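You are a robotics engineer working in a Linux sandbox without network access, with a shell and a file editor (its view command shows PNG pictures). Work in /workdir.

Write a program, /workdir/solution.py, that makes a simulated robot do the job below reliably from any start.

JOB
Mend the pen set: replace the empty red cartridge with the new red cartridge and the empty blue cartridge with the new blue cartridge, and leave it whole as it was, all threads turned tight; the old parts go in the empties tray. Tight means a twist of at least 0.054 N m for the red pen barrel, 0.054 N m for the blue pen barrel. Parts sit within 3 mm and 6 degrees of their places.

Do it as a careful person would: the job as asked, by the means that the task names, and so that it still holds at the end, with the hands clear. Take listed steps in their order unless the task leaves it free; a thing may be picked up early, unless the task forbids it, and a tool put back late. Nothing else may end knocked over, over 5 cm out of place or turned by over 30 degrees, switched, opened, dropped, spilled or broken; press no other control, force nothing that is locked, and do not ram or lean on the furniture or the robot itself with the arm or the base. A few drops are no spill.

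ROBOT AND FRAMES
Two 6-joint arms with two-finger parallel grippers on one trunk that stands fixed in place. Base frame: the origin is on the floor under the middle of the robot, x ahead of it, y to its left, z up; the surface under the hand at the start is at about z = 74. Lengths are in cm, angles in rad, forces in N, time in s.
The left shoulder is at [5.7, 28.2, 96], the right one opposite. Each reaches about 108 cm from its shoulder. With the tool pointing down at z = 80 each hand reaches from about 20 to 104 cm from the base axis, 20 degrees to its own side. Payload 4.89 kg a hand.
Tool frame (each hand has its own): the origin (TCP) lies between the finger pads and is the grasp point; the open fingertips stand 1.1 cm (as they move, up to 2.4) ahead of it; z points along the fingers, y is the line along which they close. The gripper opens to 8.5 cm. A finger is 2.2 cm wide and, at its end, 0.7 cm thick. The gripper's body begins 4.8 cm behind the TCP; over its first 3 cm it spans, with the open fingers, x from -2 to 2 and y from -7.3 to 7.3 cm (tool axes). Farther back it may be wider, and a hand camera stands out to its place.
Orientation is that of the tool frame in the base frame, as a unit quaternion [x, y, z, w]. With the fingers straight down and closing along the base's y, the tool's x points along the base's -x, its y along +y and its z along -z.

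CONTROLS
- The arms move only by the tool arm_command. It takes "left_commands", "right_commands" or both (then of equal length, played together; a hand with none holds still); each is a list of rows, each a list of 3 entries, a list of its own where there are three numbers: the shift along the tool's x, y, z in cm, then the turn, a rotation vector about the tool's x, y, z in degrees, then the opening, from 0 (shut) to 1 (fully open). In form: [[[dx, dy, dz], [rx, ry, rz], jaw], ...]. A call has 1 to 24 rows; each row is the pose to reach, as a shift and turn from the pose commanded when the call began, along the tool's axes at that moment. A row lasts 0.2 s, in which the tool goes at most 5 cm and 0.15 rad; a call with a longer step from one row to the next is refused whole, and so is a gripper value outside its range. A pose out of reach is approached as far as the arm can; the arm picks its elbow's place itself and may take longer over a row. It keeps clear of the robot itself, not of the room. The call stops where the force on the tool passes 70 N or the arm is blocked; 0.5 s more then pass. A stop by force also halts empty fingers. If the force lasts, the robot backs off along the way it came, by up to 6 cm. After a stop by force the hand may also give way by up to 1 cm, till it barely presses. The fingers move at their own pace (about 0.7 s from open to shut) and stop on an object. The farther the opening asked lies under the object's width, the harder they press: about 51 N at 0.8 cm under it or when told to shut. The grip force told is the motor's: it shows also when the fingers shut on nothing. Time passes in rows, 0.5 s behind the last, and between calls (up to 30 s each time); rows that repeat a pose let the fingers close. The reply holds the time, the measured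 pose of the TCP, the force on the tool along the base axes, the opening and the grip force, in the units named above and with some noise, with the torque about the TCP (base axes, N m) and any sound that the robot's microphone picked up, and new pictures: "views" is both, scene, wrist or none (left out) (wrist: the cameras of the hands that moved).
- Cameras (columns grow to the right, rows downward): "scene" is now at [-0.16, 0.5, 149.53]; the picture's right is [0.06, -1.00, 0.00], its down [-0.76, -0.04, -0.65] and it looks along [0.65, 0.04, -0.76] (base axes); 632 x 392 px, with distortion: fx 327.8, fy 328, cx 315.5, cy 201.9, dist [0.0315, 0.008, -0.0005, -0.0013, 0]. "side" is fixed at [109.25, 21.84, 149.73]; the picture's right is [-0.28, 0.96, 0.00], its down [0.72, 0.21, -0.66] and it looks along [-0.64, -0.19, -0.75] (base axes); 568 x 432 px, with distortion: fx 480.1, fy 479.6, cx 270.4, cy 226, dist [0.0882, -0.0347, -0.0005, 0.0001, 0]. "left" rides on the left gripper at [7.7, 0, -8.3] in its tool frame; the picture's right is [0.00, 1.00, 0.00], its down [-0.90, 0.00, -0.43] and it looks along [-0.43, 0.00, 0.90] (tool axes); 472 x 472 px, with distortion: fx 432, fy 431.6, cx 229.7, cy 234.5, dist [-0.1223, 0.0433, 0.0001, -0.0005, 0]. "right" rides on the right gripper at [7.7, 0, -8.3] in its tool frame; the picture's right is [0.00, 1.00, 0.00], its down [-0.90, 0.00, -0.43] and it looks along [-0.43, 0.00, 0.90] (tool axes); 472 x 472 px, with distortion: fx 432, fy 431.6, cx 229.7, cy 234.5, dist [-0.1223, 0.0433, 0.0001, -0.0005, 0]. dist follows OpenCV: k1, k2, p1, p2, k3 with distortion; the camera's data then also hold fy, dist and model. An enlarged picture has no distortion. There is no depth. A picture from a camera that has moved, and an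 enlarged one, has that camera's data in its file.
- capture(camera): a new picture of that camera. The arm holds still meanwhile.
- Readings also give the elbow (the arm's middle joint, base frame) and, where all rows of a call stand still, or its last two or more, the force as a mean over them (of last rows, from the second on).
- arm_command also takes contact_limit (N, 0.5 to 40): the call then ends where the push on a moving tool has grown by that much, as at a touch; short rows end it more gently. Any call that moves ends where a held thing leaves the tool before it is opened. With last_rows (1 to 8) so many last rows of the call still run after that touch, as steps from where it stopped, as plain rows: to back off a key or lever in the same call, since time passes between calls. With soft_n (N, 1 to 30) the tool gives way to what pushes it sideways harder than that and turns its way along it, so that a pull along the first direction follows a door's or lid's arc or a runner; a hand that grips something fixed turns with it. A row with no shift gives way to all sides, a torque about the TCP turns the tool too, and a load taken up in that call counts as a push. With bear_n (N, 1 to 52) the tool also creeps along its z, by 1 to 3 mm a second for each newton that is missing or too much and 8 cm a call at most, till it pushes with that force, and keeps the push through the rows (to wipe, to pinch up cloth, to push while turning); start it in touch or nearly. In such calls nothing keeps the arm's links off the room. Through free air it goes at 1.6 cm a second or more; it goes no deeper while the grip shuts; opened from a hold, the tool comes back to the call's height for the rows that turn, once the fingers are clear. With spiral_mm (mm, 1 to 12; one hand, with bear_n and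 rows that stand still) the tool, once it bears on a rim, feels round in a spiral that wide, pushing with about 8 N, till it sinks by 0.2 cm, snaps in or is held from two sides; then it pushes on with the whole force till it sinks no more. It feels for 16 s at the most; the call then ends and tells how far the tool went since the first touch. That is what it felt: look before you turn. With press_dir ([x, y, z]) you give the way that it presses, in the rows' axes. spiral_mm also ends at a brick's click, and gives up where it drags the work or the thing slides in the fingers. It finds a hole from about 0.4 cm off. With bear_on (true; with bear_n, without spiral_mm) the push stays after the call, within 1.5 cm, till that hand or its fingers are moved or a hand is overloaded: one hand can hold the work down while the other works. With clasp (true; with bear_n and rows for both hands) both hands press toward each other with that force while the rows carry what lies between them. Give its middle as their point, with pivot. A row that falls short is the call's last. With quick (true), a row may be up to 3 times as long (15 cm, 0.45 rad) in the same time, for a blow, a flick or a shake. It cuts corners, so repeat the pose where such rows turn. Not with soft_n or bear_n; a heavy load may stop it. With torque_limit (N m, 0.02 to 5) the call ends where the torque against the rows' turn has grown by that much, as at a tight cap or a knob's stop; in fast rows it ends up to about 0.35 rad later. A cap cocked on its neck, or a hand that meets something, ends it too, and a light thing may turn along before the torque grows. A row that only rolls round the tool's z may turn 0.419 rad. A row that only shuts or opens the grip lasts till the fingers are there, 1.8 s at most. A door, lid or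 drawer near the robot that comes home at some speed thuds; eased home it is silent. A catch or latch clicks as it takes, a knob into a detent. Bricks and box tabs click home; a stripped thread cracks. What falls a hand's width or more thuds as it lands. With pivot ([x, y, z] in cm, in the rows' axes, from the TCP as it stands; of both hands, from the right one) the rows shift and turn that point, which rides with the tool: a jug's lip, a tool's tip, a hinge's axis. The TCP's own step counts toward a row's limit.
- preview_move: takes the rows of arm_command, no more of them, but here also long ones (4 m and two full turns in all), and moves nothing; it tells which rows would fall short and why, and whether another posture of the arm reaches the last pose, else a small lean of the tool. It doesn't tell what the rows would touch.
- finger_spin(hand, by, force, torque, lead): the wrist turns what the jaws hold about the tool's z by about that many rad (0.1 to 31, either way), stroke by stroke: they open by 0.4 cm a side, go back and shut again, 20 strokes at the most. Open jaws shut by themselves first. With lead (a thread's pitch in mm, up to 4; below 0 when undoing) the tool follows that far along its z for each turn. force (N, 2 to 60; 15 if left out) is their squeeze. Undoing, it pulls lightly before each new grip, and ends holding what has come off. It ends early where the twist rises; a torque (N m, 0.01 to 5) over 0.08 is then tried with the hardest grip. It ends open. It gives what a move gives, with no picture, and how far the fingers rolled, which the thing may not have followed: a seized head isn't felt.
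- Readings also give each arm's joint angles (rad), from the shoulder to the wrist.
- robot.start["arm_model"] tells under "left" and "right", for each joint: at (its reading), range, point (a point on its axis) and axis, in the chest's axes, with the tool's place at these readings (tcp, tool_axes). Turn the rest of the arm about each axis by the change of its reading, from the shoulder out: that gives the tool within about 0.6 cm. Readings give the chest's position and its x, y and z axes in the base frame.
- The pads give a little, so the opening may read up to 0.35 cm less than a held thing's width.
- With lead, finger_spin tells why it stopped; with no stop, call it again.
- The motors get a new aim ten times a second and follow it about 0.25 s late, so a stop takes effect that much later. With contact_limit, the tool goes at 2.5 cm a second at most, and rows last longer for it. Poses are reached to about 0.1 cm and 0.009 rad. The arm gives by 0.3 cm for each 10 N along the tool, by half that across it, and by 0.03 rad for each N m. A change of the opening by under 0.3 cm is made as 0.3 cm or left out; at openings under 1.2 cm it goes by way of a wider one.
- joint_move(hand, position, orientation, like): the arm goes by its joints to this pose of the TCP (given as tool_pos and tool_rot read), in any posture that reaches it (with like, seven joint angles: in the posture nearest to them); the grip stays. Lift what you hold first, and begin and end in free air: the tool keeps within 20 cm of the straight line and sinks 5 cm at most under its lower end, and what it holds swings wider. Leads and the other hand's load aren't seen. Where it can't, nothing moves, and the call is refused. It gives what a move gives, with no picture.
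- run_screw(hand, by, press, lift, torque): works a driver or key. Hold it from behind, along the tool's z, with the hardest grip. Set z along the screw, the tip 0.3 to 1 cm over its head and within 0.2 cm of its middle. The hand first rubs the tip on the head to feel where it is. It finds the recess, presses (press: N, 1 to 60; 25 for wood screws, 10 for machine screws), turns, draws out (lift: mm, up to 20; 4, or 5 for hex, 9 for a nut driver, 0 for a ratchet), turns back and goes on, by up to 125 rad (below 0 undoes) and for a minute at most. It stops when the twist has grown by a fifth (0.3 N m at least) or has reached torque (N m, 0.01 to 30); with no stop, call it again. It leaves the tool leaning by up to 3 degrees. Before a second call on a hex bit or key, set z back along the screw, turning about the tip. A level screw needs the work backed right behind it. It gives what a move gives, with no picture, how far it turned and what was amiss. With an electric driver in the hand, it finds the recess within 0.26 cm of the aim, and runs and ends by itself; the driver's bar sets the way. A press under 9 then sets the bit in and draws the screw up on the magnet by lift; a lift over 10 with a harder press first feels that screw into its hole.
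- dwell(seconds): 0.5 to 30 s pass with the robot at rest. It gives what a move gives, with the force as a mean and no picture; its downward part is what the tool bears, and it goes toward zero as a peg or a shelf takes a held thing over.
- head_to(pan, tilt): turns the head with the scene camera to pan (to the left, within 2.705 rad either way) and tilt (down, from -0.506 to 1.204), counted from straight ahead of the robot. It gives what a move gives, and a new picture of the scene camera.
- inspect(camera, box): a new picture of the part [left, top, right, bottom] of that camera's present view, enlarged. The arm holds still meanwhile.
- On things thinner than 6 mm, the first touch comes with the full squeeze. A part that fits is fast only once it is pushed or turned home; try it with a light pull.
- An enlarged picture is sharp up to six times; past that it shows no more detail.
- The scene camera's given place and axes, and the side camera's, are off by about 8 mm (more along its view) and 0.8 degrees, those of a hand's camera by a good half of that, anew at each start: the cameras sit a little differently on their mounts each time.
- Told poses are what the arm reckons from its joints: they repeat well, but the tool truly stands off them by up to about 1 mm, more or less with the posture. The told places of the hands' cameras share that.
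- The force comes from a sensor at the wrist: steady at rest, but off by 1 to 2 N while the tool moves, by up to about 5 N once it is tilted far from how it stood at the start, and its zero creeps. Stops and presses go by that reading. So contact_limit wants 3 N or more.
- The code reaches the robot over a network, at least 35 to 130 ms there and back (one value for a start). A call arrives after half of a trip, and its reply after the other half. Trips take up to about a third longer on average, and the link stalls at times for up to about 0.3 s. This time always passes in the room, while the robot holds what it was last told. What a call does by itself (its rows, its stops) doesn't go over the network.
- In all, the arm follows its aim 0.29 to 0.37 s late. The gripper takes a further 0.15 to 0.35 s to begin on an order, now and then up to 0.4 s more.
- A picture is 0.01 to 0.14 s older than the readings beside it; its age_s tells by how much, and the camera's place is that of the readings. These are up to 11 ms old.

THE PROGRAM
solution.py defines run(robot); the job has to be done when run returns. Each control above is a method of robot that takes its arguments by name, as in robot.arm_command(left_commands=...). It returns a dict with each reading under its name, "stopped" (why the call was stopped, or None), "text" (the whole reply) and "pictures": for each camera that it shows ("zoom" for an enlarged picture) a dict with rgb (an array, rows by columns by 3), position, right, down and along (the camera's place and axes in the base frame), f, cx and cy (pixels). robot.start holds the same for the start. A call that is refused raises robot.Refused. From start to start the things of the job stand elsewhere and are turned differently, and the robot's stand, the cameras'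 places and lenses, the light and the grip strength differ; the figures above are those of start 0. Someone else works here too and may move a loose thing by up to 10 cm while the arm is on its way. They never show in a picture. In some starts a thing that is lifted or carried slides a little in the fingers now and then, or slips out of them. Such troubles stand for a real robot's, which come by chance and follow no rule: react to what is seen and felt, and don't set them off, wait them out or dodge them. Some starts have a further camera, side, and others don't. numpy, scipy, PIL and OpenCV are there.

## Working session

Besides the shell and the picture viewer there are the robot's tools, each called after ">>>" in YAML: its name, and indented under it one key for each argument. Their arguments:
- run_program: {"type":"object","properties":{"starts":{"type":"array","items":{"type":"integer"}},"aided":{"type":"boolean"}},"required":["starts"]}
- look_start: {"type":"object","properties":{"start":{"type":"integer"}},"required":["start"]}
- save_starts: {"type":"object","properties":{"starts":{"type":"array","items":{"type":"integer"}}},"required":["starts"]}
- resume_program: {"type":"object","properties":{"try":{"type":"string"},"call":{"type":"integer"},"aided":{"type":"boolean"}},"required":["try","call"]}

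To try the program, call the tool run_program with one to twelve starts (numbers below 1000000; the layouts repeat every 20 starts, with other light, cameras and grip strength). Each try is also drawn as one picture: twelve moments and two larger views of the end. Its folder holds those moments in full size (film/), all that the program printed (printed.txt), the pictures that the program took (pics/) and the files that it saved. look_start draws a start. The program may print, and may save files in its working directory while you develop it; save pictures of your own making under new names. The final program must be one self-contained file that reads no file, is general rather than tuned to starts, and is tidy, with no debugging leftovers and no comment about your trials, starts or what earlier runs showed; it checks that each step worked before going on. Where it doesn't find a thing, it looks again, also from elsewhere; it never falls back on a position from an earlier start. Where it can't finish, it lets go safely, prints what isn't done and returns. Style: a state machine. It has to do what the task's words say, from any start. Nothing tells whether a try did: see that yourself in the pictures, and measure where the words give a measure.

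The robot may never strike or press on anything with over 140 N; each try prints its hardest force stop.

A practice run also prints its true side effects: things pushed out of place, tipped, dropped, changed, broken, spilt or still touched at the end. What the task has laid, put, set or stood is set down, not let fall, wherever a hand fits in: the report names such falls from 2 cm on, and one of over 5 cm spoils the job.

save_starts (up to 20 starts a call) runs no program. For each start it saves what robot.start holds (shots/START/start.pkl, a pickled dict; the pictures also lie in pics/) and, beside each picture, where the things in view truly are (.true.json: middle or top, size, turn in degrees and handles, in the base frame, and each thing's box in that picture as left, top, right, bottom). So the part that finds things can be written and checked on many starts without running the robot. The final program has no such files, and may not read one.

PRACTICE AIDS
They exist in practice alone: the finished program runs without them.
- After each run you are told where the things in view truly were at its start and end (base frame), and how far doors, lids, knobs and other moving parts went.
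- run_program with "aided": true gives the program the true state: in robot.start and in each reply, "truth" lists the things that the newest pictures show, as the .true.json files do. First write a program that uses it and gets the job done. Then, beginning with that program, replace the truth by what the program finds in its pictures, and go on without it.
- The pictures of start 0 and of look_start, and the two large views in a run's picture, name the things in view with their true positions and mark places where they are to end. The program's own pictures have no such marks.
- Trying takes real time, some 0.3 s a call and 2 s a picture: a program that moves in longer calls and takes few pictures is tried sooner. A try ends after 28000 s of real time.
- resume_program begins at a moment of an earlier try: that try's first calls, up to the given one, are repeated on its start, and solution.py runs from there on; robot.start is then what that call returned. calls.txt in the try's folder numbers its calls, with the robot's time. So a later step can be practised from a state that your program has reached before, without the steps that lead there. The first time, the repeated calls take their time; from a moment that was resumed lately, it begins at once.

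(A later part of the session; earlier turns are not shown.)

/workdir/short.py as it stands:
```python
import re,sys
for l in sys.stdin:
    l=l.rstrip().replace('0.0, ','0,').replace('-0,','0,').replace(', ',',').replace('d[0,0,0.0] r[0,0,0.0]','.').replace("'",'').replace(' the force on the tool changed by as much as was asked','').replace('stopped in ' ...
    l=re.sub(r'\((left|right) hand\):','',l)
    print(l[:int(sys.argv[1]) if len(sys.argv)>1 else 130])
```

>>> run_program:
  starts: [2004,2010,2003,2012,2013,2014,2016,2019]
  aided: true

```text
start 2004: the program ran to its end; ended at 680 s after 346 calls; force stops 0; side effects: none; picture: runs/031_start2004/film.png
truly, at the start (base frame, cm): pen stand middle [67.2, 7.5, 77.3], turned -77.0 degrees; red nib section middle [66.2, 11.6, 79.3], turned -77.0 degrees; red cartridge middle [67.3, -13.9, 77.1], turned -88.0 degrees; red pen barrel middle [66.2, 11.6, 84.2], turned -77.0 degrees; blue nib section middle [68.1, 3.5, 79.3], turned -77.0 degrees; blue cartridge middle [71.5, -5.7, 77.1], turned -88.0 degrees; blue pen barrel middle [68.1, 3.5, 84.2], turned -77.0 degrees; empties tray top [63.7, 30.6, 75.2], turned -88.0 degrees; black cartridge middle [67.2, -9.9, 77.1], turned -88.0 degrees; empties tray middle [63.7, 30.6, 76.0], turned -88.0 degrees; green cartridge middle [67.1, -5.9, 77.1], turned -88.0 degrees; cartridge holder middle [69.4, -9.8, 75.6], turned -88.0 degrees; teal work mat middle [67.8, 10.7, 74.4], turned -88.0 degrees; barrel rest middle [73.7, 30.8, 76.2], turned -88.0 degrees
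truly, at the end (base frame, cm): pen stand middle [67.4, 7.7, 77.3], turned -77.0 degrees; red nib section middle [66.5, 11.8, 79.3], turned -77.0 degrees; red cartridge middle [66.5, 11.8, 82.0], turned -89.0 degrees; red pen barrel middle [66.5, 11.8, 84.2], turned 174.0 degrees; blue nib section middle [68.3, 3.6, 79.3], turned -77.0 degrees; blue cartridge middle [68.3, 3.6, 81.9], turned -88.0 degrees; blue pen barrel middle [68.3, 3.6, 84.2], turned 164.0 degrees; empties tray top [63.8, 30.6, 75.2], turned -88.0 degrees; black cartridge middle [67.2, -9.7, 77.1], turned -89.0 degrees; green cartridge middle [67.0, -5.7, 77.1], turned -89.0 degrees; cartridge holder middle [69.3, -9.6, 75.6], turned -89.0 degrees; empties tray middle [63.8, 30.6, 76.0], turned -88.0 degrees; mounting board middle [70.0, -58.0, 90.1], turned -90.0 degrees; barrel rest middle [73.8, 30.9, 76.2], turned -88.0 degrees
PULL (empty red cartridge): the nib section came out with the cartridge
Both pens are mended.

start 2010: the program ran to its end; ended at 854 s after 469 calls; force stops 0; side effects: none; picture: runs/031_start2010/film.png
truly, at the start (base frame, cm): pen stand middle [66.2, -13.1, 77.3], turned -102.0 degrees; red nib section middle [67.1, -9.0, 79.3], turned -102.0 degrees; red cartridge middle [61.1, -38.2, 77.1], turned -91.0 degrees; red pen barrel middle [67.1, -9.0, 84.2], turned -102.0 degrees; blue nib section middle [65.3, -17.2, 79.3], turned -102.0 degrees; blue cartridge middle [65.7, -30.3, 77.1], turned -91.0 degrees; blue pen barrel middle [65.3, -17.2, 84.2], turned -102.0 degrees; empties tray top [59.8, 6.4, 75.2], turned -91.0 degrees; black cartridge middle [61.2, -34.2, 77.1], turned -91.0 degrees; green cartridge middle [61.3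, -30.2, 77.1], turned -91.0 degrees; cartridge holder middle [63.4, -34.2, 75.6], turned -91.0 degrees; empties tray middle [59.8, 6.4, 76.0], turned -91.0 degrees; barrel rest middle [69.8, 6.1, 76.2], turned -91.0 degrees; teal work mat middle [62.9, -13.7, 74.4], turned -91.0 degrees
truly, at the end (base frame, cm): pen stand middle [66.5, -13.2, 77.3], turned -102.0 degrees; red nib section middle [67.4, -9.1, 79.3], turned -102.0 degrees; red cartridge middle [67.4, -9.1, 82.0], turned -91.0 degrees; red pen barrel middle [67.4, -9.1, 84.2], turned 67.0 degrees; blue nib section middle [65.7, -17.3, 79.3], turned -101.0 degrees; blue cartridge middle [65.7, -17.3, 82.0], turned -92.0 degrees; blue pen barrel middle [65.7, -17.3, 84.2], turned 144.0 degrees; empty red cartridge middle [59.1, 2.1, 75.6], turned 90.0 degrees; empty blue cartridge middle [59.9, 10.2, 75.6], turned -86.0 degrees; empties tray top [59.9, 6.3, 75.2], turned -91.0 degrees; black cartridge middle [61.3, -34.2, 77.1], turned -91.0 degrees; mounting board middle [65.0, -78.0, 90.1], turned -90.0 degrees; cartridge holder middle [63.5, -34.3, 75.6], turned -91.0 degrees; green cartridge middle [61.4, -30.2, 77.1], turned -91.0 degrees; empties tray middle [59.9, 6.3, 76.0], turned -91.0 degrees; barrel rest middle [70.0, 6.1, 76.2], turned -92.0 degrees
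PARK (red barrel): the red barrel slipped from the fingers
PULL (empty blue cartridge): the nib section came out with the cartridge
Both pens are mended.

start 2003: the program ran to its end; ended at 713 s after 379 calls; force stops 0; side effects: none; picture: runs/031_start2003/film.png
truly, at the start (base frame, cm): pen stand middle [78.1, 5.3, 77.3], turned -101.0 degrees; red nib section middle [78.9, 9.4, 79.3], turned -101.0 degrees; red cartridge middle [71.9, -16.5, 77.1], turned -90.0 degrees; red pen barrel middle [78.9, 9.4, 84.2], turned -101.0 degrees; blue nib section middle [77.3, 1.2, 79.3], turned -101.0 degrees; blue cartridge middle [76.3, -8.5, 77.1], turned -90.0 degrees; blue pen barrel middle [77.3, 1.2, 84.2], turned -101.0 degrees; empties tray top [65.9, 6.4, 75.2], turned -95.0 degrees; empties tray middle [65.9, 6.4, 76.0], turned -95.0 degrees; black cartridge middle [71.9, -12.5, 77.1], turned -90.0 degrees; green cartridge middle [71.9, -8.5, 77.1], turned -90.0 degrees; teal work mat middle [73.0, 8.0, 74.4], turned -90.0 degrees; cartridge holder middle [74.1, -12.5, 75.6], turned -90.0 degrees; barrel rest middle [79.4, 28.0, 76.2], turned -90.0 degrees
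truly, at the end (base frame, cm): pen stand middle [78.4, 5.3, 77.3], turned -101.0 degrees; red nib section middle [79.2, 9.5, 79.3], turned -101.0 degrees; red cartridge middle [79.2, 9.5, 82.0], turned -89.0 degrees; red pen barrel middle [79.2, 9.5, 84.2], turned 140.0 degrees; blue nib section middle [77.7, 1.2, 79.3], turned -101.0 degrees; blue cartridge middle [77.7, 1.2, 82.0], turned -90.0 degrees; blue pen barrel middle [77.7, 1.2, 84.2], turned 147.0 degrees; empty red cartridge middle [65.5, 5.9, 75.6], turned 85.0 degrees; empty blue cartridge middle [67.7, 7.7, 75.6], turned -109.0 degrees; empties tray top [66.0, 6.4, 75.2], turned -95.0 degrees; black cartridge middle [72.1, -12.5, 77.1], turned -90.0 degrees; green cartridge middle [72.0, -8.5, 77.1], turned -90.0 degrees; cartridge holder middle [74.3, -12.5, 75.6], turned -90.0 degrees; mounting board middle [75.0, -63.0, 90.1], turned -90.0 degrees; barrel rest middle [79.5, 28.0, 76.2], turned -90.0 degrees
PARK (red barrel): the red barrel slipped from the fingers
Both pens are mended.

start 2012: the program ran to its end; ended at 714 s after 363 calls; force stops 0; side effects: none; picture: runs/031_start2012/film.png
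truly, at the start (base frame, cm): pen stand middle [77.6, -8.2, 77.3], turned -93.0 degrees; red nib section middle [77.8, -4.0, 79.3], turned -93.0 degrees; red cartridge middle [71.8, -30.8, 77.1], turned -89.0 degrees; red pen barrel middle [77.8, -4.0, 84.2], turned -93.0 degrees; blue nib section middle [77.4, -12.4, 79.3], turned -93.0 degrees; blue cartridge middle [76.0, -22.7, 77.1], turned -89.0 degrees; blue pen barrel middle [77.4, -12.4, 84.2], turned -93.0 degrees; empties tray top [68.4, 13.7, 75.2], turned -89.0 degrees; black cartridge middle [71.7, -26.8, 77.1], turned -89.0 degrees; green cartridge middle [71.6, -22.8, 77.1], turned -89.0 degrees; cartridge holder middle [73.9, -26.7, 75.6], turned -89.0 degrees; empties tray middle [68.4, 13.7, 76.0], turned -89.0 degrees; barrel rest middle [78.4, 13.9, 76.2], turned -89.0 degrees; teal work mat middle [72.4, -6.2, 74.4], turned -89.0 degrees
truly, at the end (base frame, cm): pen stand middle [77.9, -8.1, 77.3], turned -94.0 degrees; red nib section middle [78.2, -3.9, 79.3], turned -94.0 degrees; red cartridge middle [78.2, -3.9, 82.0], turned -89.0 degrees; red pen barrel middle [78.2, -3.9, 84.2], turned 154.0 degrees; blue nib section middle [77.7, -12.3, 79.3], turned -94.0 degrees; blue cartridge middle [77.7, -12.3, 81.9], turned -89.0 degrees; blue pen barrel middle [77.7, -12.3, 84.2], turned 151.0 degrees; empty blue cartridge middle [69.7, 15.6, 75.6], turned -90.0 degrees; empties tray top [68.5, 13.7, 75.2], turned -89.0 degrees; black cartridge middle [71.7, -26.6, 77.1], turned -89.0 degrees; green cartridge middle [71.6, -22.6, 77.1], turned -89.0 degrees; cartridge holder middle [73.9, -26.6, 75.6], turned -89.0 degrees; empties tray middle [68.5, 13.7, 76.0], turned -89.0 degrees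; barrel rest middle [78.5, 14.0, 76.2], turned -89.0 degrees; mounting board middle [75.0, -78.0, 90.1], turned -90.0 degrees
Both pens are mended.

start 2013: the program ran to its end; ended at 1375 s after 765 calls; force stops 0; side effects: none; picture: runs/031_start2013/film.png
truly, at the start (base frame, cm): pen stand middle [64.1, -4.9, 77.3], turned -71.0 degrees; red nib section middle [62.7, -0.9, 79.3], turned -71.0 degrees; red cartridge middle [62.6, -32.5, 77.1], turned -88.0 degrees; red pen barrel middle [62.7, -0.9, 84.2], turned -71.0 degrees; blue nib section middle [65.4, -8.9, 79.3], turned -71.0 degrees; blue cartridge middle [66.8, -24.4, 77.1], turned -88.0 degrees; blue pen barrel middle [65.4, -8.9, 84.2], turned -71.0 degrees; empties tray top [59.0, 11.9, 75.2], turned -88.0 degrees; empties tray middle [59.0, 11.9, 76.0], turned -88.0 degrees; black cartridge middle [62.5, -28.5, 77.1], turned -88.0 degrees; cartridge holder middle [64.7, -28.4, 75.6], turned -88.0 degrees; green cartridge middle [62.4, -24.5, 77.1], turned -88.0 degrees; barrel rest middle [69.0, 12.2, 76.2], turned -88.0 degrees; teal work mat middle [63.1, -8.0, 74.4], turned -88.0 degrees; mounting board middle [65.0, -78.0, 90.1], turned -90.0 degrees
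truly, at the end (base frame, cm): pen stand middle [64.2, -5.0, 77.3], turned -72.0 degrees; red nib section middle [62.9, -1.0, 79.3], turned -72.0 degrees; red cartridge middle [62.9, -1.0, 82.0], turned 114.0 degrees; red pen barrel middle [62.9, -1.0, 84.2], turned 177.0 degrees; blue nib section middle [65.6, -9.0, 79.3], turned -72.0 degrees; blue cartridge middle [66.8, -24.5, 77.1], turned -88.0 degrees; blue pen barrel middle [54.3, -14.3, 75.6], turned -116.0 degrees; empty red cartridge middle [59.1, 11.8, 75.6], turned 92.0 degrees; empty blue cartridge middle [65.6, -9.0, 82.0], turned -72.0 degrees; empties tray top [59.1, 11.9, 75.2], turned -88.0 degrees; black cartridge middle [62.6, -28.6, 77.1], turned -88.0 degrees; green cartridge middle [62.4, -24.6, 77.1], turned -88.0 degrees; cartridge holder middle [64.8, -28.5, 75.6], turned -88.0 degrees; empties tray middle [59.1, 11.9, 76.0], turned -88.0 degrees; mounting board middle [65.0, -78.0, 90.1], turned -90.0 degrees; barrel rest middle [69.1, 12.2, 76.2], turned -88.0 degrees
INSERT (new red cartridge): the new red cartridge slipped from the fingers
RECOVER (new red cartridge): the new red cartridge is not between the fingers
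SET_DOWN (new red cartridge): the new red cartridge slipped from the fingers
PARK (blue barrel): the blue barrel slipped from the fingers
SET_DOWN (blue barrel): the blue barrel slid in the fingers
SET_DOWN (blue barrel): the blue barrel slipped from the fingers
Not done: the empty blue cartridge is not in the tray; the new blue cartridge is not fitted; the blue barrel is not screwed on

start 2014: the program ran to its end; ended at 860 s after 450 calls; force stops 0; side effects: none; picture: runs/031_start2014/film.png
truly, at the start (base frame, cm): pen stand middle [66.8, -4.2, 77.3], turned -79.0 degrees; red nib section middle [66.0, 0.0, 79.3], turned -79.0 degrees; red cartridge middle [62.0, -26.6, 77.1], turned -89.0 degrees; red pen barrel middle [66.0, 0.0, 84.2], turned -79.0 degrees; blue nib section middle [67.6, -8.3, 79.3], turned -79.0 degrees; blue cartridge middle [66.3, -18.5, 77.1], turned -89.0 degrees; blue pen barrel middle [67.6, -8.3, 84.2], turned -79.0 degrees; empties tray top [52.7, -5.8, 75.2], turned -91.0 degrees; black cartridge middle [62.0, -22.6, 77.1], turned -89.0 degrees; cartridge holder middle [64.2, -22.5, 75.6], turned -89.0 degrees; green cartridge middle [61.9, -18.6, 77.1], turned -89.0 degrees; mounting board middle [65.0, -68.0, 90.1], turned -90.0 degrees; barrel rest middle [69.1, 18.1, 76.2], turned -89.0 degrees; empties tray middle [52.7, -5.8, 76.0], turned -91.0 degrees; glue tin middle [85.0, -68.0, 90.9], turned 180.0 degrees; teal work mat middle [62.9, -2.0, 74.4], turned -89.0 degrees
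truly, at the end (base frame, cm): pen stand middle [67.1, -4.1, 77.3], turned -79.0 degrees; red nib section middle [66.2, 0.0, 79.3], turned -79.0 degrees; red cartridge middle [66.2, 0.0, 82.0], turned -89.0 degrees; red pen barrel middle [66.2, 0.0, 84.2], turned 170.0 degrees; blue nib section middle [67.9, -8.2, 79.3], turned -79.0 degrees; blue cartridge middle [67.9, -8.2, 82.0], turned -86.0 degrees; blue pen barrel middle [67.9, -8.2, 84.2], turned 91.0 degrees; empty red cartridge middle [51.3, -5.8, 75.6], turned -87.0 degrees; empty blue cartridge middle [53.7, -6.1, 75.6], turned -62.0 degrees; empties tray top [52.8, -5.8, 75.2], turned -91.0 degrees; black cartridge middle [62.2, -22.3, 77.1], turned -89.0 degrees; mounting board middle [65.0, -68.0, 90.1], turned -90.0 degrees; green cartridge middle [62.2, -18.3, 77.1], turned -89.0 degrees; cartridge holder middle [64.5, -22.3, 75.6], turned -89.0 degrees; barrel rest middle [69.2, 18.1, 76.2], turned -89.0 degrees; empties tray middle [52.8, -5.8, 76.0], turned -91.0 degrees
PARK (blue barrel): the blue barrel slipped from the fingers
Both pens are mended.

start 2016: the program ran to its end; ended at 904 s after 467 calls; force stops 0; side effects: none; picture: runs/031_start2016/film.png
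truly, at the start (base frame, cm): pen stand middle [66.9, -11.4, 77.3], turned -97.0 degrees; red nib section middle [67.4, -7.3, 79.3], turned -97.0 degrees; red cartridge middle [62.4, -32.9, 77.1], turned -90.0 degrees; red pen barrel middle [67.4, -7.3, 84.2], turned -97.0 degrees; blue nib section middle [66.3, -15.6, 79.3], turned -97.0 degrees; blue cartridge middle [66.8, -24.9, 77.1], turned -90.0 degrees; blue pen barrel middle [66.3, -15.6, 84.2], turned -97.0 degrees; empties tray top [60.1, 11.6, 75.2], turned -90.0 degrees; black cartridge middle [62.4, -28.9, 77.1], turned -90.0 degrees; green cartridge middle [62.4, -24.9, 77.1], turned -90.0 degrees; cartridge holder middle [64.6, -28.9, 75.6], turned -90.0 degrees; empties tray middle [60.1, 11.6, 76.0], turned -90.0 degrees; teal work mat middle [63.6, -8.4, 74.4], turned -90.0 degrees; barrel rest middle [70.1, 11.6, 76.2], turned -90.0 degrees
truly, at the end (base frame, cm): pen stand middle [67.1, -11.5, 77.3], turned -97.0 degrees; red nib section middle [67.7, -7.3, 79.3], turned -97.0 degrees; red cartridge middle [67.7, -7.3, 82.1], turned -88.0 degrees; red pen barrel middle [67.7, -7.3, 84.2], turned 37.0 degrees; blue nib section middle [66.6, -15.7, 79.3], turned -97.0 degrees; blue cartridge middle [66.6, -15.7, 81.9], turned -101.0 degrees; blue pen barrel middle [66.6, -15.7, 84.2], turned 153.0 degrees; empties tray top [60.2, 11.5, 75.2], turned -90.0 degrees; black cartridge middle [62.6, -29.0, 77.1], turned -91.0 degrees; green cartridge middle [62.8, -25.0, 77.1], turned -91.0 degrees; cartridge holder middle [64.9, -29.1, 75.6], turned -91.0 degrees; empties tray middle [60.2, 11.5, 76.0], turned -90.0 degrees; mounting board middle [65.0, -78.0, 90.1], turned -90.0 degrees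; barrel rest middle [70.2, 11.6, 76.2], turned -90.0 degrees
PARK (red barrel): the red barrel slipped from the fingers
INSERT (new blue cartridge): the new blue cartridge slipped from the fingers
Both pens are mended.

start 2019: the program ran to its end; ended at 967 s after 519 calls; force stops 0; side effects: none; picture: runs/031_start2019/film.png
truly, at the start (base frame, cm): pen stand middle [75.1, -8.3, 77.3], turned -86.0 degrees; red nib section middle [74.8, -4.1, 79.3], turned -86.0 degrees; red cartridge middle [71.8, -35.4, 77.1], turned -91.0 degrees; red pen barrel middle [74.8, -4.1, 84.2], turned -86.0 degrees; blue nib section middle [75.4, -12.5, 79.3], turned -86.0 degrees; blue cartridge middle [76.4, -27.5, 77.1], turned -91.0 degrees; blue pen barrel middle [75.4, -12.5, 84.2], turned -86.0 degrees; empties tray top [70.1, 9.1, 75.2], turned -91.0 degrees; black cartridge middle [71.9, -31.4, 77.1], turned -91.0 degrees; green cartridge middle [72.0, -27.4, 77.1], turned -91.0 degrees; cartridge holder middle [74.1, -31.4, 75.6], turned -91.0 degrees; empties tray middle [70.1, 9.1, 76.0], turned -91.0 degrees; teal work mat middle [73.4, -10.9, 74.4], turned -91.0 degrees; barrel rest middle [80.1, 9.0, 76.2], turned -91.0 degrees
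truly, at the end (base frame, cm): pen stand middle [75.3, -8.5, 77.3], turned -86.0 degrees; red nib section middle [75.1, -4.3, 79.3], turned -86.0 degrees; red cartridge middle [75.0, -4.3, 81.9], turned -12.0 degrees; red pen barrel middle [75.1, -4.3, 84.2], turned 160.0 degrees; blue nib section middle [75.6, -12.7, 79.3], turned -86.0 degrees; blue cartridge middle [75.6, -12.7, 82.0], turned -87.0 degrees; blue pen barrel middle [75.6, -12.7, 84.2], turned 158.0 degrees; empties tray top [70.2, 9.1, 75.2], turned -91.0 degrees; black cartridge middle [71.9, -31.8, 77.1], turned -90.0 degrees; green cartridge middle [71.9, -27.8, 77.1], turned -90.0 degrees; cartridge holder middle [74.1, -31.8, 75.6], turned -90.0 degrees; mounting board middle [75.0, -78.0, 90.1], turned -90.0 degrees; empties tray middle [70.2, 9.1, 76.0], turned -91.0 degrees; barrel rest middle [80.2, 8.9, 76.2], turned -91.0 degrees
DISCARD (empty red cartridge): the empty red cartridge slipped from the fingers
INSERT (new red cartridge): the new red cartridge slipped from the fingers
Both pens are mended.
```

```bash
cd /workdir; ls; ls runs | tail -20; grep -E '==|!!|FIND|CHOICE|DROP' runs/031_start2013/log.txt | python3 short.py 170 | tail -150
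```

```text
__pycache__
build.sh
cal0.py
cal1.py
dev.py
ds.py
exp1.py
exp2.py
final_028.py
g1.py
h_both.py
h_drops.py
h_move.py
h_nib.py
h_slips.py
ins.py
lib0.py
log.txt
m1.py
mont.py
pics
reach.py
runs
short.py
shots
solution.py
src
src_bak1
src_bak2
src_bak3
src_bak4
st1.py
start0
t2.py
t_cal.py
t_coarse.py
t_find.py
t_fl.py
t_grasp.py
t_mat.py
t_post.py
t_pull.py
t_show.py
tab.py
tight.py
v
vis0.py
028_start2002
028_start2003
028_start2004
028_start2005
028_start2006
028_start2007
028_start2008
028_start2009
028_start2010
028_start2011
029_start2004
030_start2004
031_start2003
031_start2004
031_start2010
031_start2012
031_start2013
031_start2014
031_start2016
031_start2019
== SURVEY mat (call 0,t 0,real 0)
== CALIBRATE left (call 1,t 0,real 2)
== CALIBRATE right (call 10,t 18,real 13)
== UNSCREW red barrel (call 19,t 38,real 27)
== PARK red barrel (call 48,t 105,real 107)
== PULL empty red cartridge (call 56,t 117,real 125)
   CHOICE 0/20 open 0.0 at [61.2  3.2 79.7] yaw 0.35 lean [-0.24  0.66]
== DISCARD empty red cartridge (call 81,t 168,real 210)
   CHOICE 3/20 open 1.7 at [59.4 11.8 79. ] yaw 0.02 lean [0.55 0.01]
== TAKE new red cartridge (call 90,t 185,real 230)
== INSERT new red cartridge (call 101,t 204,real 249)
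   DROP new red cartridge at row 2
!! Setback the new red cartridge slipped from the fingers
== RECOVER new red cartridge (call 104,t 208,real 255)
   FIND new red cartridge reach 15.0 fit 1.86 mid [ 61.88 -18.89  75.16] slope 90 way 98 (1s) TRUE ([61.9,-18.7,75.2],90,120)
   FIND new red cartridge reach 5.0 fit 1.95 mid [ 61.88 -18.94  75.16] slope 90 way 99 (1s) TRUE ([61.9,-18.7,75.2],90,139)
   CHOICE 22/310 open 1.7 at [ 61.8 -18.7  77.3] yaw 1.73 lean [-0.  0.]
!! Setback the new red cartridge is not between the fingers
== RECOVER new red cartridge (call 145,t 270,real 318)
   FIND new red cartridge reach 15.0 fit 1.47 mid [ 52.04 -20.44  75.16] slope 90 way 98 (1s) TRUE ([52.0,-20.3,75.2],90,161)
   FIND new red cartridge reach 5.0 fit 1.95 mid [ 52.01 -20.52  75.16] slope 90 way 99 (1s) TRUE ([52.0,-20.3,75.2],90,177)
   CHOICE 4/310 open 1.7 at [ 51.8 -19.4  77.4] yaw 1.73 lean [-0.13  0.79]
== SET_DOWN new red cartridge (call 183,t 333,real 382)
   CHOICE 0/180 open 1.7 at [ 52.3 -14.5  78.3] yaw 0.00 lean [-0.77 -0.  ]
!! Setback the new red cartridge slipped from the fingers
== RECOVER new red cartridge (call 184,t 337,real 386)
   FIND new red cartridge reach 15.0 fit 1.88 mid [ 54.93 -16.34  75.16] slope 90 way 75 (1s) TRUE ([55.0,-16.1,75.2],90,197)
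   FIND new red cartridge reach 5.0 fit 1.94 mid [ 54.92 -16.32  75.16] slope 90 way 76 (1s) TRUE ([55.0,-16.1,75.2],90,213)
   CHOICE 4/310 open 1.7 at [ 55.2 -15.2  77.4] yaw 1.33 lean [0.19 0.78]
== SET_DOWN new red cartridge (call 220,t 398,real 449)
   CHOICE 0/180 open 1.7 at [ 52.2 -14.4  78.2] yaw 0.00 lean [-0.77 -0.  ]
== RECOVER new red cartridge (call 224,t 412,real 465)
   FIND new red cartridge reach 15.0 fit 1.51 mid [ 54.44 -14.49  76.74] slope 1 way 115 (1s) TRUE ([54.5,-14.3,76.7],0,235)
   FIND new red cartridge reach 5.0 fit 1.50 mid [ 54.43 -14.51  76.79] slope 2 way 52 (1s) TRUE ([54.5,-14.3,76.7],0,251)
== INSERT new red cartridge (call 260,t 471,real 522)
== PRESS new red cartridge (call 267,t 484,real 541)
== TAKE red barrel (call 279,t 501,real 563)
== MOUNT red barrel (call 292,t 524,real 587)
== TIGHTEN red barrel (call 299,t 537,real 607)
== UNSCREW blue barrel (call 345,t 623,real 738)
== PARK blue barrel (call 374,t 689,real 831)
   DROP blue barrel at row 4
!! Setback the blue barrel slipped from the fingers
== RECOVER blue barrel (call 377,t 693,real 837)
   FIND blue barrel reach 15.0 fit 1.44 mid [78.11  1.97 74.78] slope 90 way -87 (1s) TRUE ([78.1,2.0,74.8],93,395)
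   FIND blue barrel reach 5.0 fit 1.83 mid [78.02  1.96 74.78] slope 90 way -87 (1s) TRUE ([78.1,2.0,74.8],93,411)
   CHOICE 168/310 open 8.2 at [78.3  2.  75.7] yaw 0.05 lean [-0.25 -0.01]
== SET_DOWN blue barrel (call 419,t 760,real 889)
   CHOICE 0/180 open 8.3 at [ 54.9 -14.4  76.6] yaw 0.00 lean [0. 0.]
!! Setback the blue barrel slid in the fingers
== SET_DOWN blue barrel (call 422,t 765,real 897)
   CHOICE 0/180 open 8.3 at [ 54.9 -14.4  76.6] yaw 0.00 lean [0. 0.]
!! Setback the blue barrel slipped from the fingers
== RECOVER blue barrel (call 423,t 766,real 898)
   FIND blue barrel reach 15.0 fit 1.60 mid [ 54.66 -13.95  75.58] slope 90 way -90 (1s) TRUE ([54.7,-14.0,75.6],93,435)
   FIND blue barrel reach 5.0 fit 1.75 mid [ 54.65 -13.93  75.58] slope 90 way -90 (1s) TRUE ([54.7,-14.0,75.6],93,451)
   CHOICE 20/310 open 2.5 at [ 54.7 -14.3  77.3] yaw -1.57 lean [ 0. -0.]
== SET_DOWN blue barrel (call 459,t 829,real 949)
   CHOICE 1/180 open 2.5 at [ 54.7 -14.5  77.4] yaw -0.52 lean [ 0. -0.]
== RECOVER blue barrel (call 463,t 840,real 960)
   FIND blue barrel reach 15.0 fit 1.61 mid [ 54.39 -14.32  75.58] slope 90 way -30 (1s) TRUE ([54.4,-14.3,75.6],93,474)
   FIND blue barrel reach 5.0 fit 1.79 mid [ 54.39 -14.28  75.58] slope 90 way -30 (1s) TRUE ([54.4,-14.3,75.6],93,490)
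   CHOICE 20/310 open 2.5 at [ 54.7 -14.5  77.3] yaw -0.52 lean [ 0. -0.]
== SET_DOWN blue barrel (call 496,t 896,real 1003)
   CHOICE 1/180 open 2.5 at [ 54.7 -14.5  77.3] yaw -0.52 lean [ 0. -0.]
== RECOVER blue barrel (call 500,t 906,real 1011)
   FIND blue barrel reach 15.0 fit 1.62 mid [ 54.38 -14.28  75.58] slope 90 way -30 (1s) TRUE ([54.4,-14.3,75.6],93,511)
   FIND blue barrel reach 5.0 fit 1.78 mid [ 54.4  -14.26  75.58] slope 90 way -29 (1s) TRUE ([54.4,-14.3,75.6],93,527)
   CHOICE 20/310 open 2.5 at [ 54.7 -14.4  77.3] yaw -0.51 lean [ 0. -0.]
== SET_DOWN blue barrel (call 534,t 963,real 1053)
   CHOICE 1/180 open 2.5 at [ 54.6 -14.5  77.3] yaw -0.52 lean [ 0. -0.]
== RECOVER blue barrel (call 538,t 972,real 1063)
   FIND blue barrel reach 15.0 fit 1.62 mid [ 54.47 -14.38  75.58] slope 90 way -30 (1s) TRUE ([54.5,-14.4,75.6],93,549)
   FIND blue barrel reach 5.0 fit 1.80 mid [ 54.47 -14.38  75.58] slope 90 way -30 (1s) TRUE ([54.5,-14.4,75.6],93,565)
   CHOICE 20/310 open 2.5 at [ 54.8 -14.6  77.3] yaw -0.52 lean [ 0. -0.]
== SET_DOWN blue barrel (call 571,t 1028,real 1101)
   CHOICE 1/180 open 2.5 at [ 54.7 -14.5  77.3] yaw -0.52 lean [ 0. -0.]
== RECOVER blue barrel (call 575,t 1038,real 1109)
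   FIND blue barrel reach 15.0 fit 1.63 mid [ 54.35 -14.34  75.58] slope 90 way -30 (1s) TRUE ([54.3,-14.3,75.6],93,586)
   FIND blue barrel reach 5.0 fit 1.78 mid [ 54.34 -14.32  75.58] slope 90 way -30 (1s) TRUE ([54.3,-14.3,75.6],93,602)
   CHOICE 20/310 open 2.5 at [ 54.7 -14.5  77.3] yaw -0.52 lean [ 0. -0.]
== SET_DOWN blue barrel (call 609,t 1095,real 1148)
   CHOICE 1/180 open 2.5 at [ 54.7 -14.5  77.4] yaw -0.52 lean [ 0. -0.]
== RECOVER blue barrel (call 613,t 1105,real 1156)
   FIND blue barrel reach 15.0 fit 1.62 mid [ 54.38 -14.28  75.58] slope 90 way -30 (1s) TRUE ([54.4,-14.3,75.6],93,624)
   FIND blue barrel reach 5.0 fit 1.79 mid [ 54.38 -14.27  75.58] slope 90 way -30 (1s) TRUE ([54.4,-14.3,75.6],93,640)
   CHOICE 20/310 open 2.5 at [ 54.7 -14.5  77.3] yaw -0.52 lean [ 0. -0.]
== SET_DOWN blue barrel (call 647,t 1162,real 1195)
   CHOICE 1/180 open 2.5 at [ 54.7 -14.5  77.4] yaw -0.52 lean [ 0. -0.]
== RECOVER blue barrel (call 651,t 1172,real 1203)
   FIND blue barrel reach 15.0 fit 1.61 mid [ 54.37 -14.35  75.58] slope 90 way -30 (1s) TRUE ([54.4,-14.4,75.6],93,662)
   FIND blue barrel reach 5.0 fit 1.79 mid [ 54.37 -14.34  75.58] slope 90 way -30 (1s) TRUE ([54.4,-14.4,75.6],93,678)
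   CHOICE 20/310 open 2.5 at [ 54.7 -14.5  77.3] yaw -0.53 lean [ 0. -0.]
== SET_DOWN blue barrel (call 685,t 1229,real 1244)
   CHOICE 1/180 open 2.5 at [ 54.7 -14.5  77.4] yaw -0.52 lean [ 0. -0.]
== RECOVER blue barrel (call 689,t 1239,real 1252)
   FIND blue barrel reach 15.0 fit 1.58 mid [ 54.39 -14.33  75.58] slope 90 way -30 (1s) TRUE ([54.4,-14.3,75.6],93,700)
   FIND blue barrel reach 5.0 fit 1.78 mid [ 54.38 -14.3   75.58] slope 90 way -30 (1s) TRUE ([54.4,-14.3,75.6],93,716)
   CHOICE 20/310 open 2.5 at [ 54.7 -14.5  77.3] yaw -0.52 lean [ 0. -0.]
== SET_DOWN blue barrel (call 723,t 1296,real 1294)
   CHOICE 1/180 open 2.5 at [ 54.7 -14.4  77.4] yaw -0.52 lean [ 0. -0.]
== RECOVER blue barrel (call 727,t 1305,real 1303)
   FIND blue barrel reach 15.0 fit 1.62 mid [ 54.38 -14.2   75.58] slope 90 way -30 (1s) TRUE ([54.4,-14.2,75.6],93,738)
   FIND blue barrel reach 5.0 fit 1.77 mid [ 54.37 -14.18  75.58] slope 90 way -30 (1s) TRUE ([54.4,-14.2,75.6],93,754)
   CHOICE 20/310 open 2.5 at [ 54.7 -14.4  77.3] yaw -0.52 lean [ 0. -0.]
   CHOICE 1/180 open 2.5 at [ 54.6 -14.4  77.3] yaw -0.52 lean [-0.01  0.  ]
== END call 765 t 1375 real 1360
```

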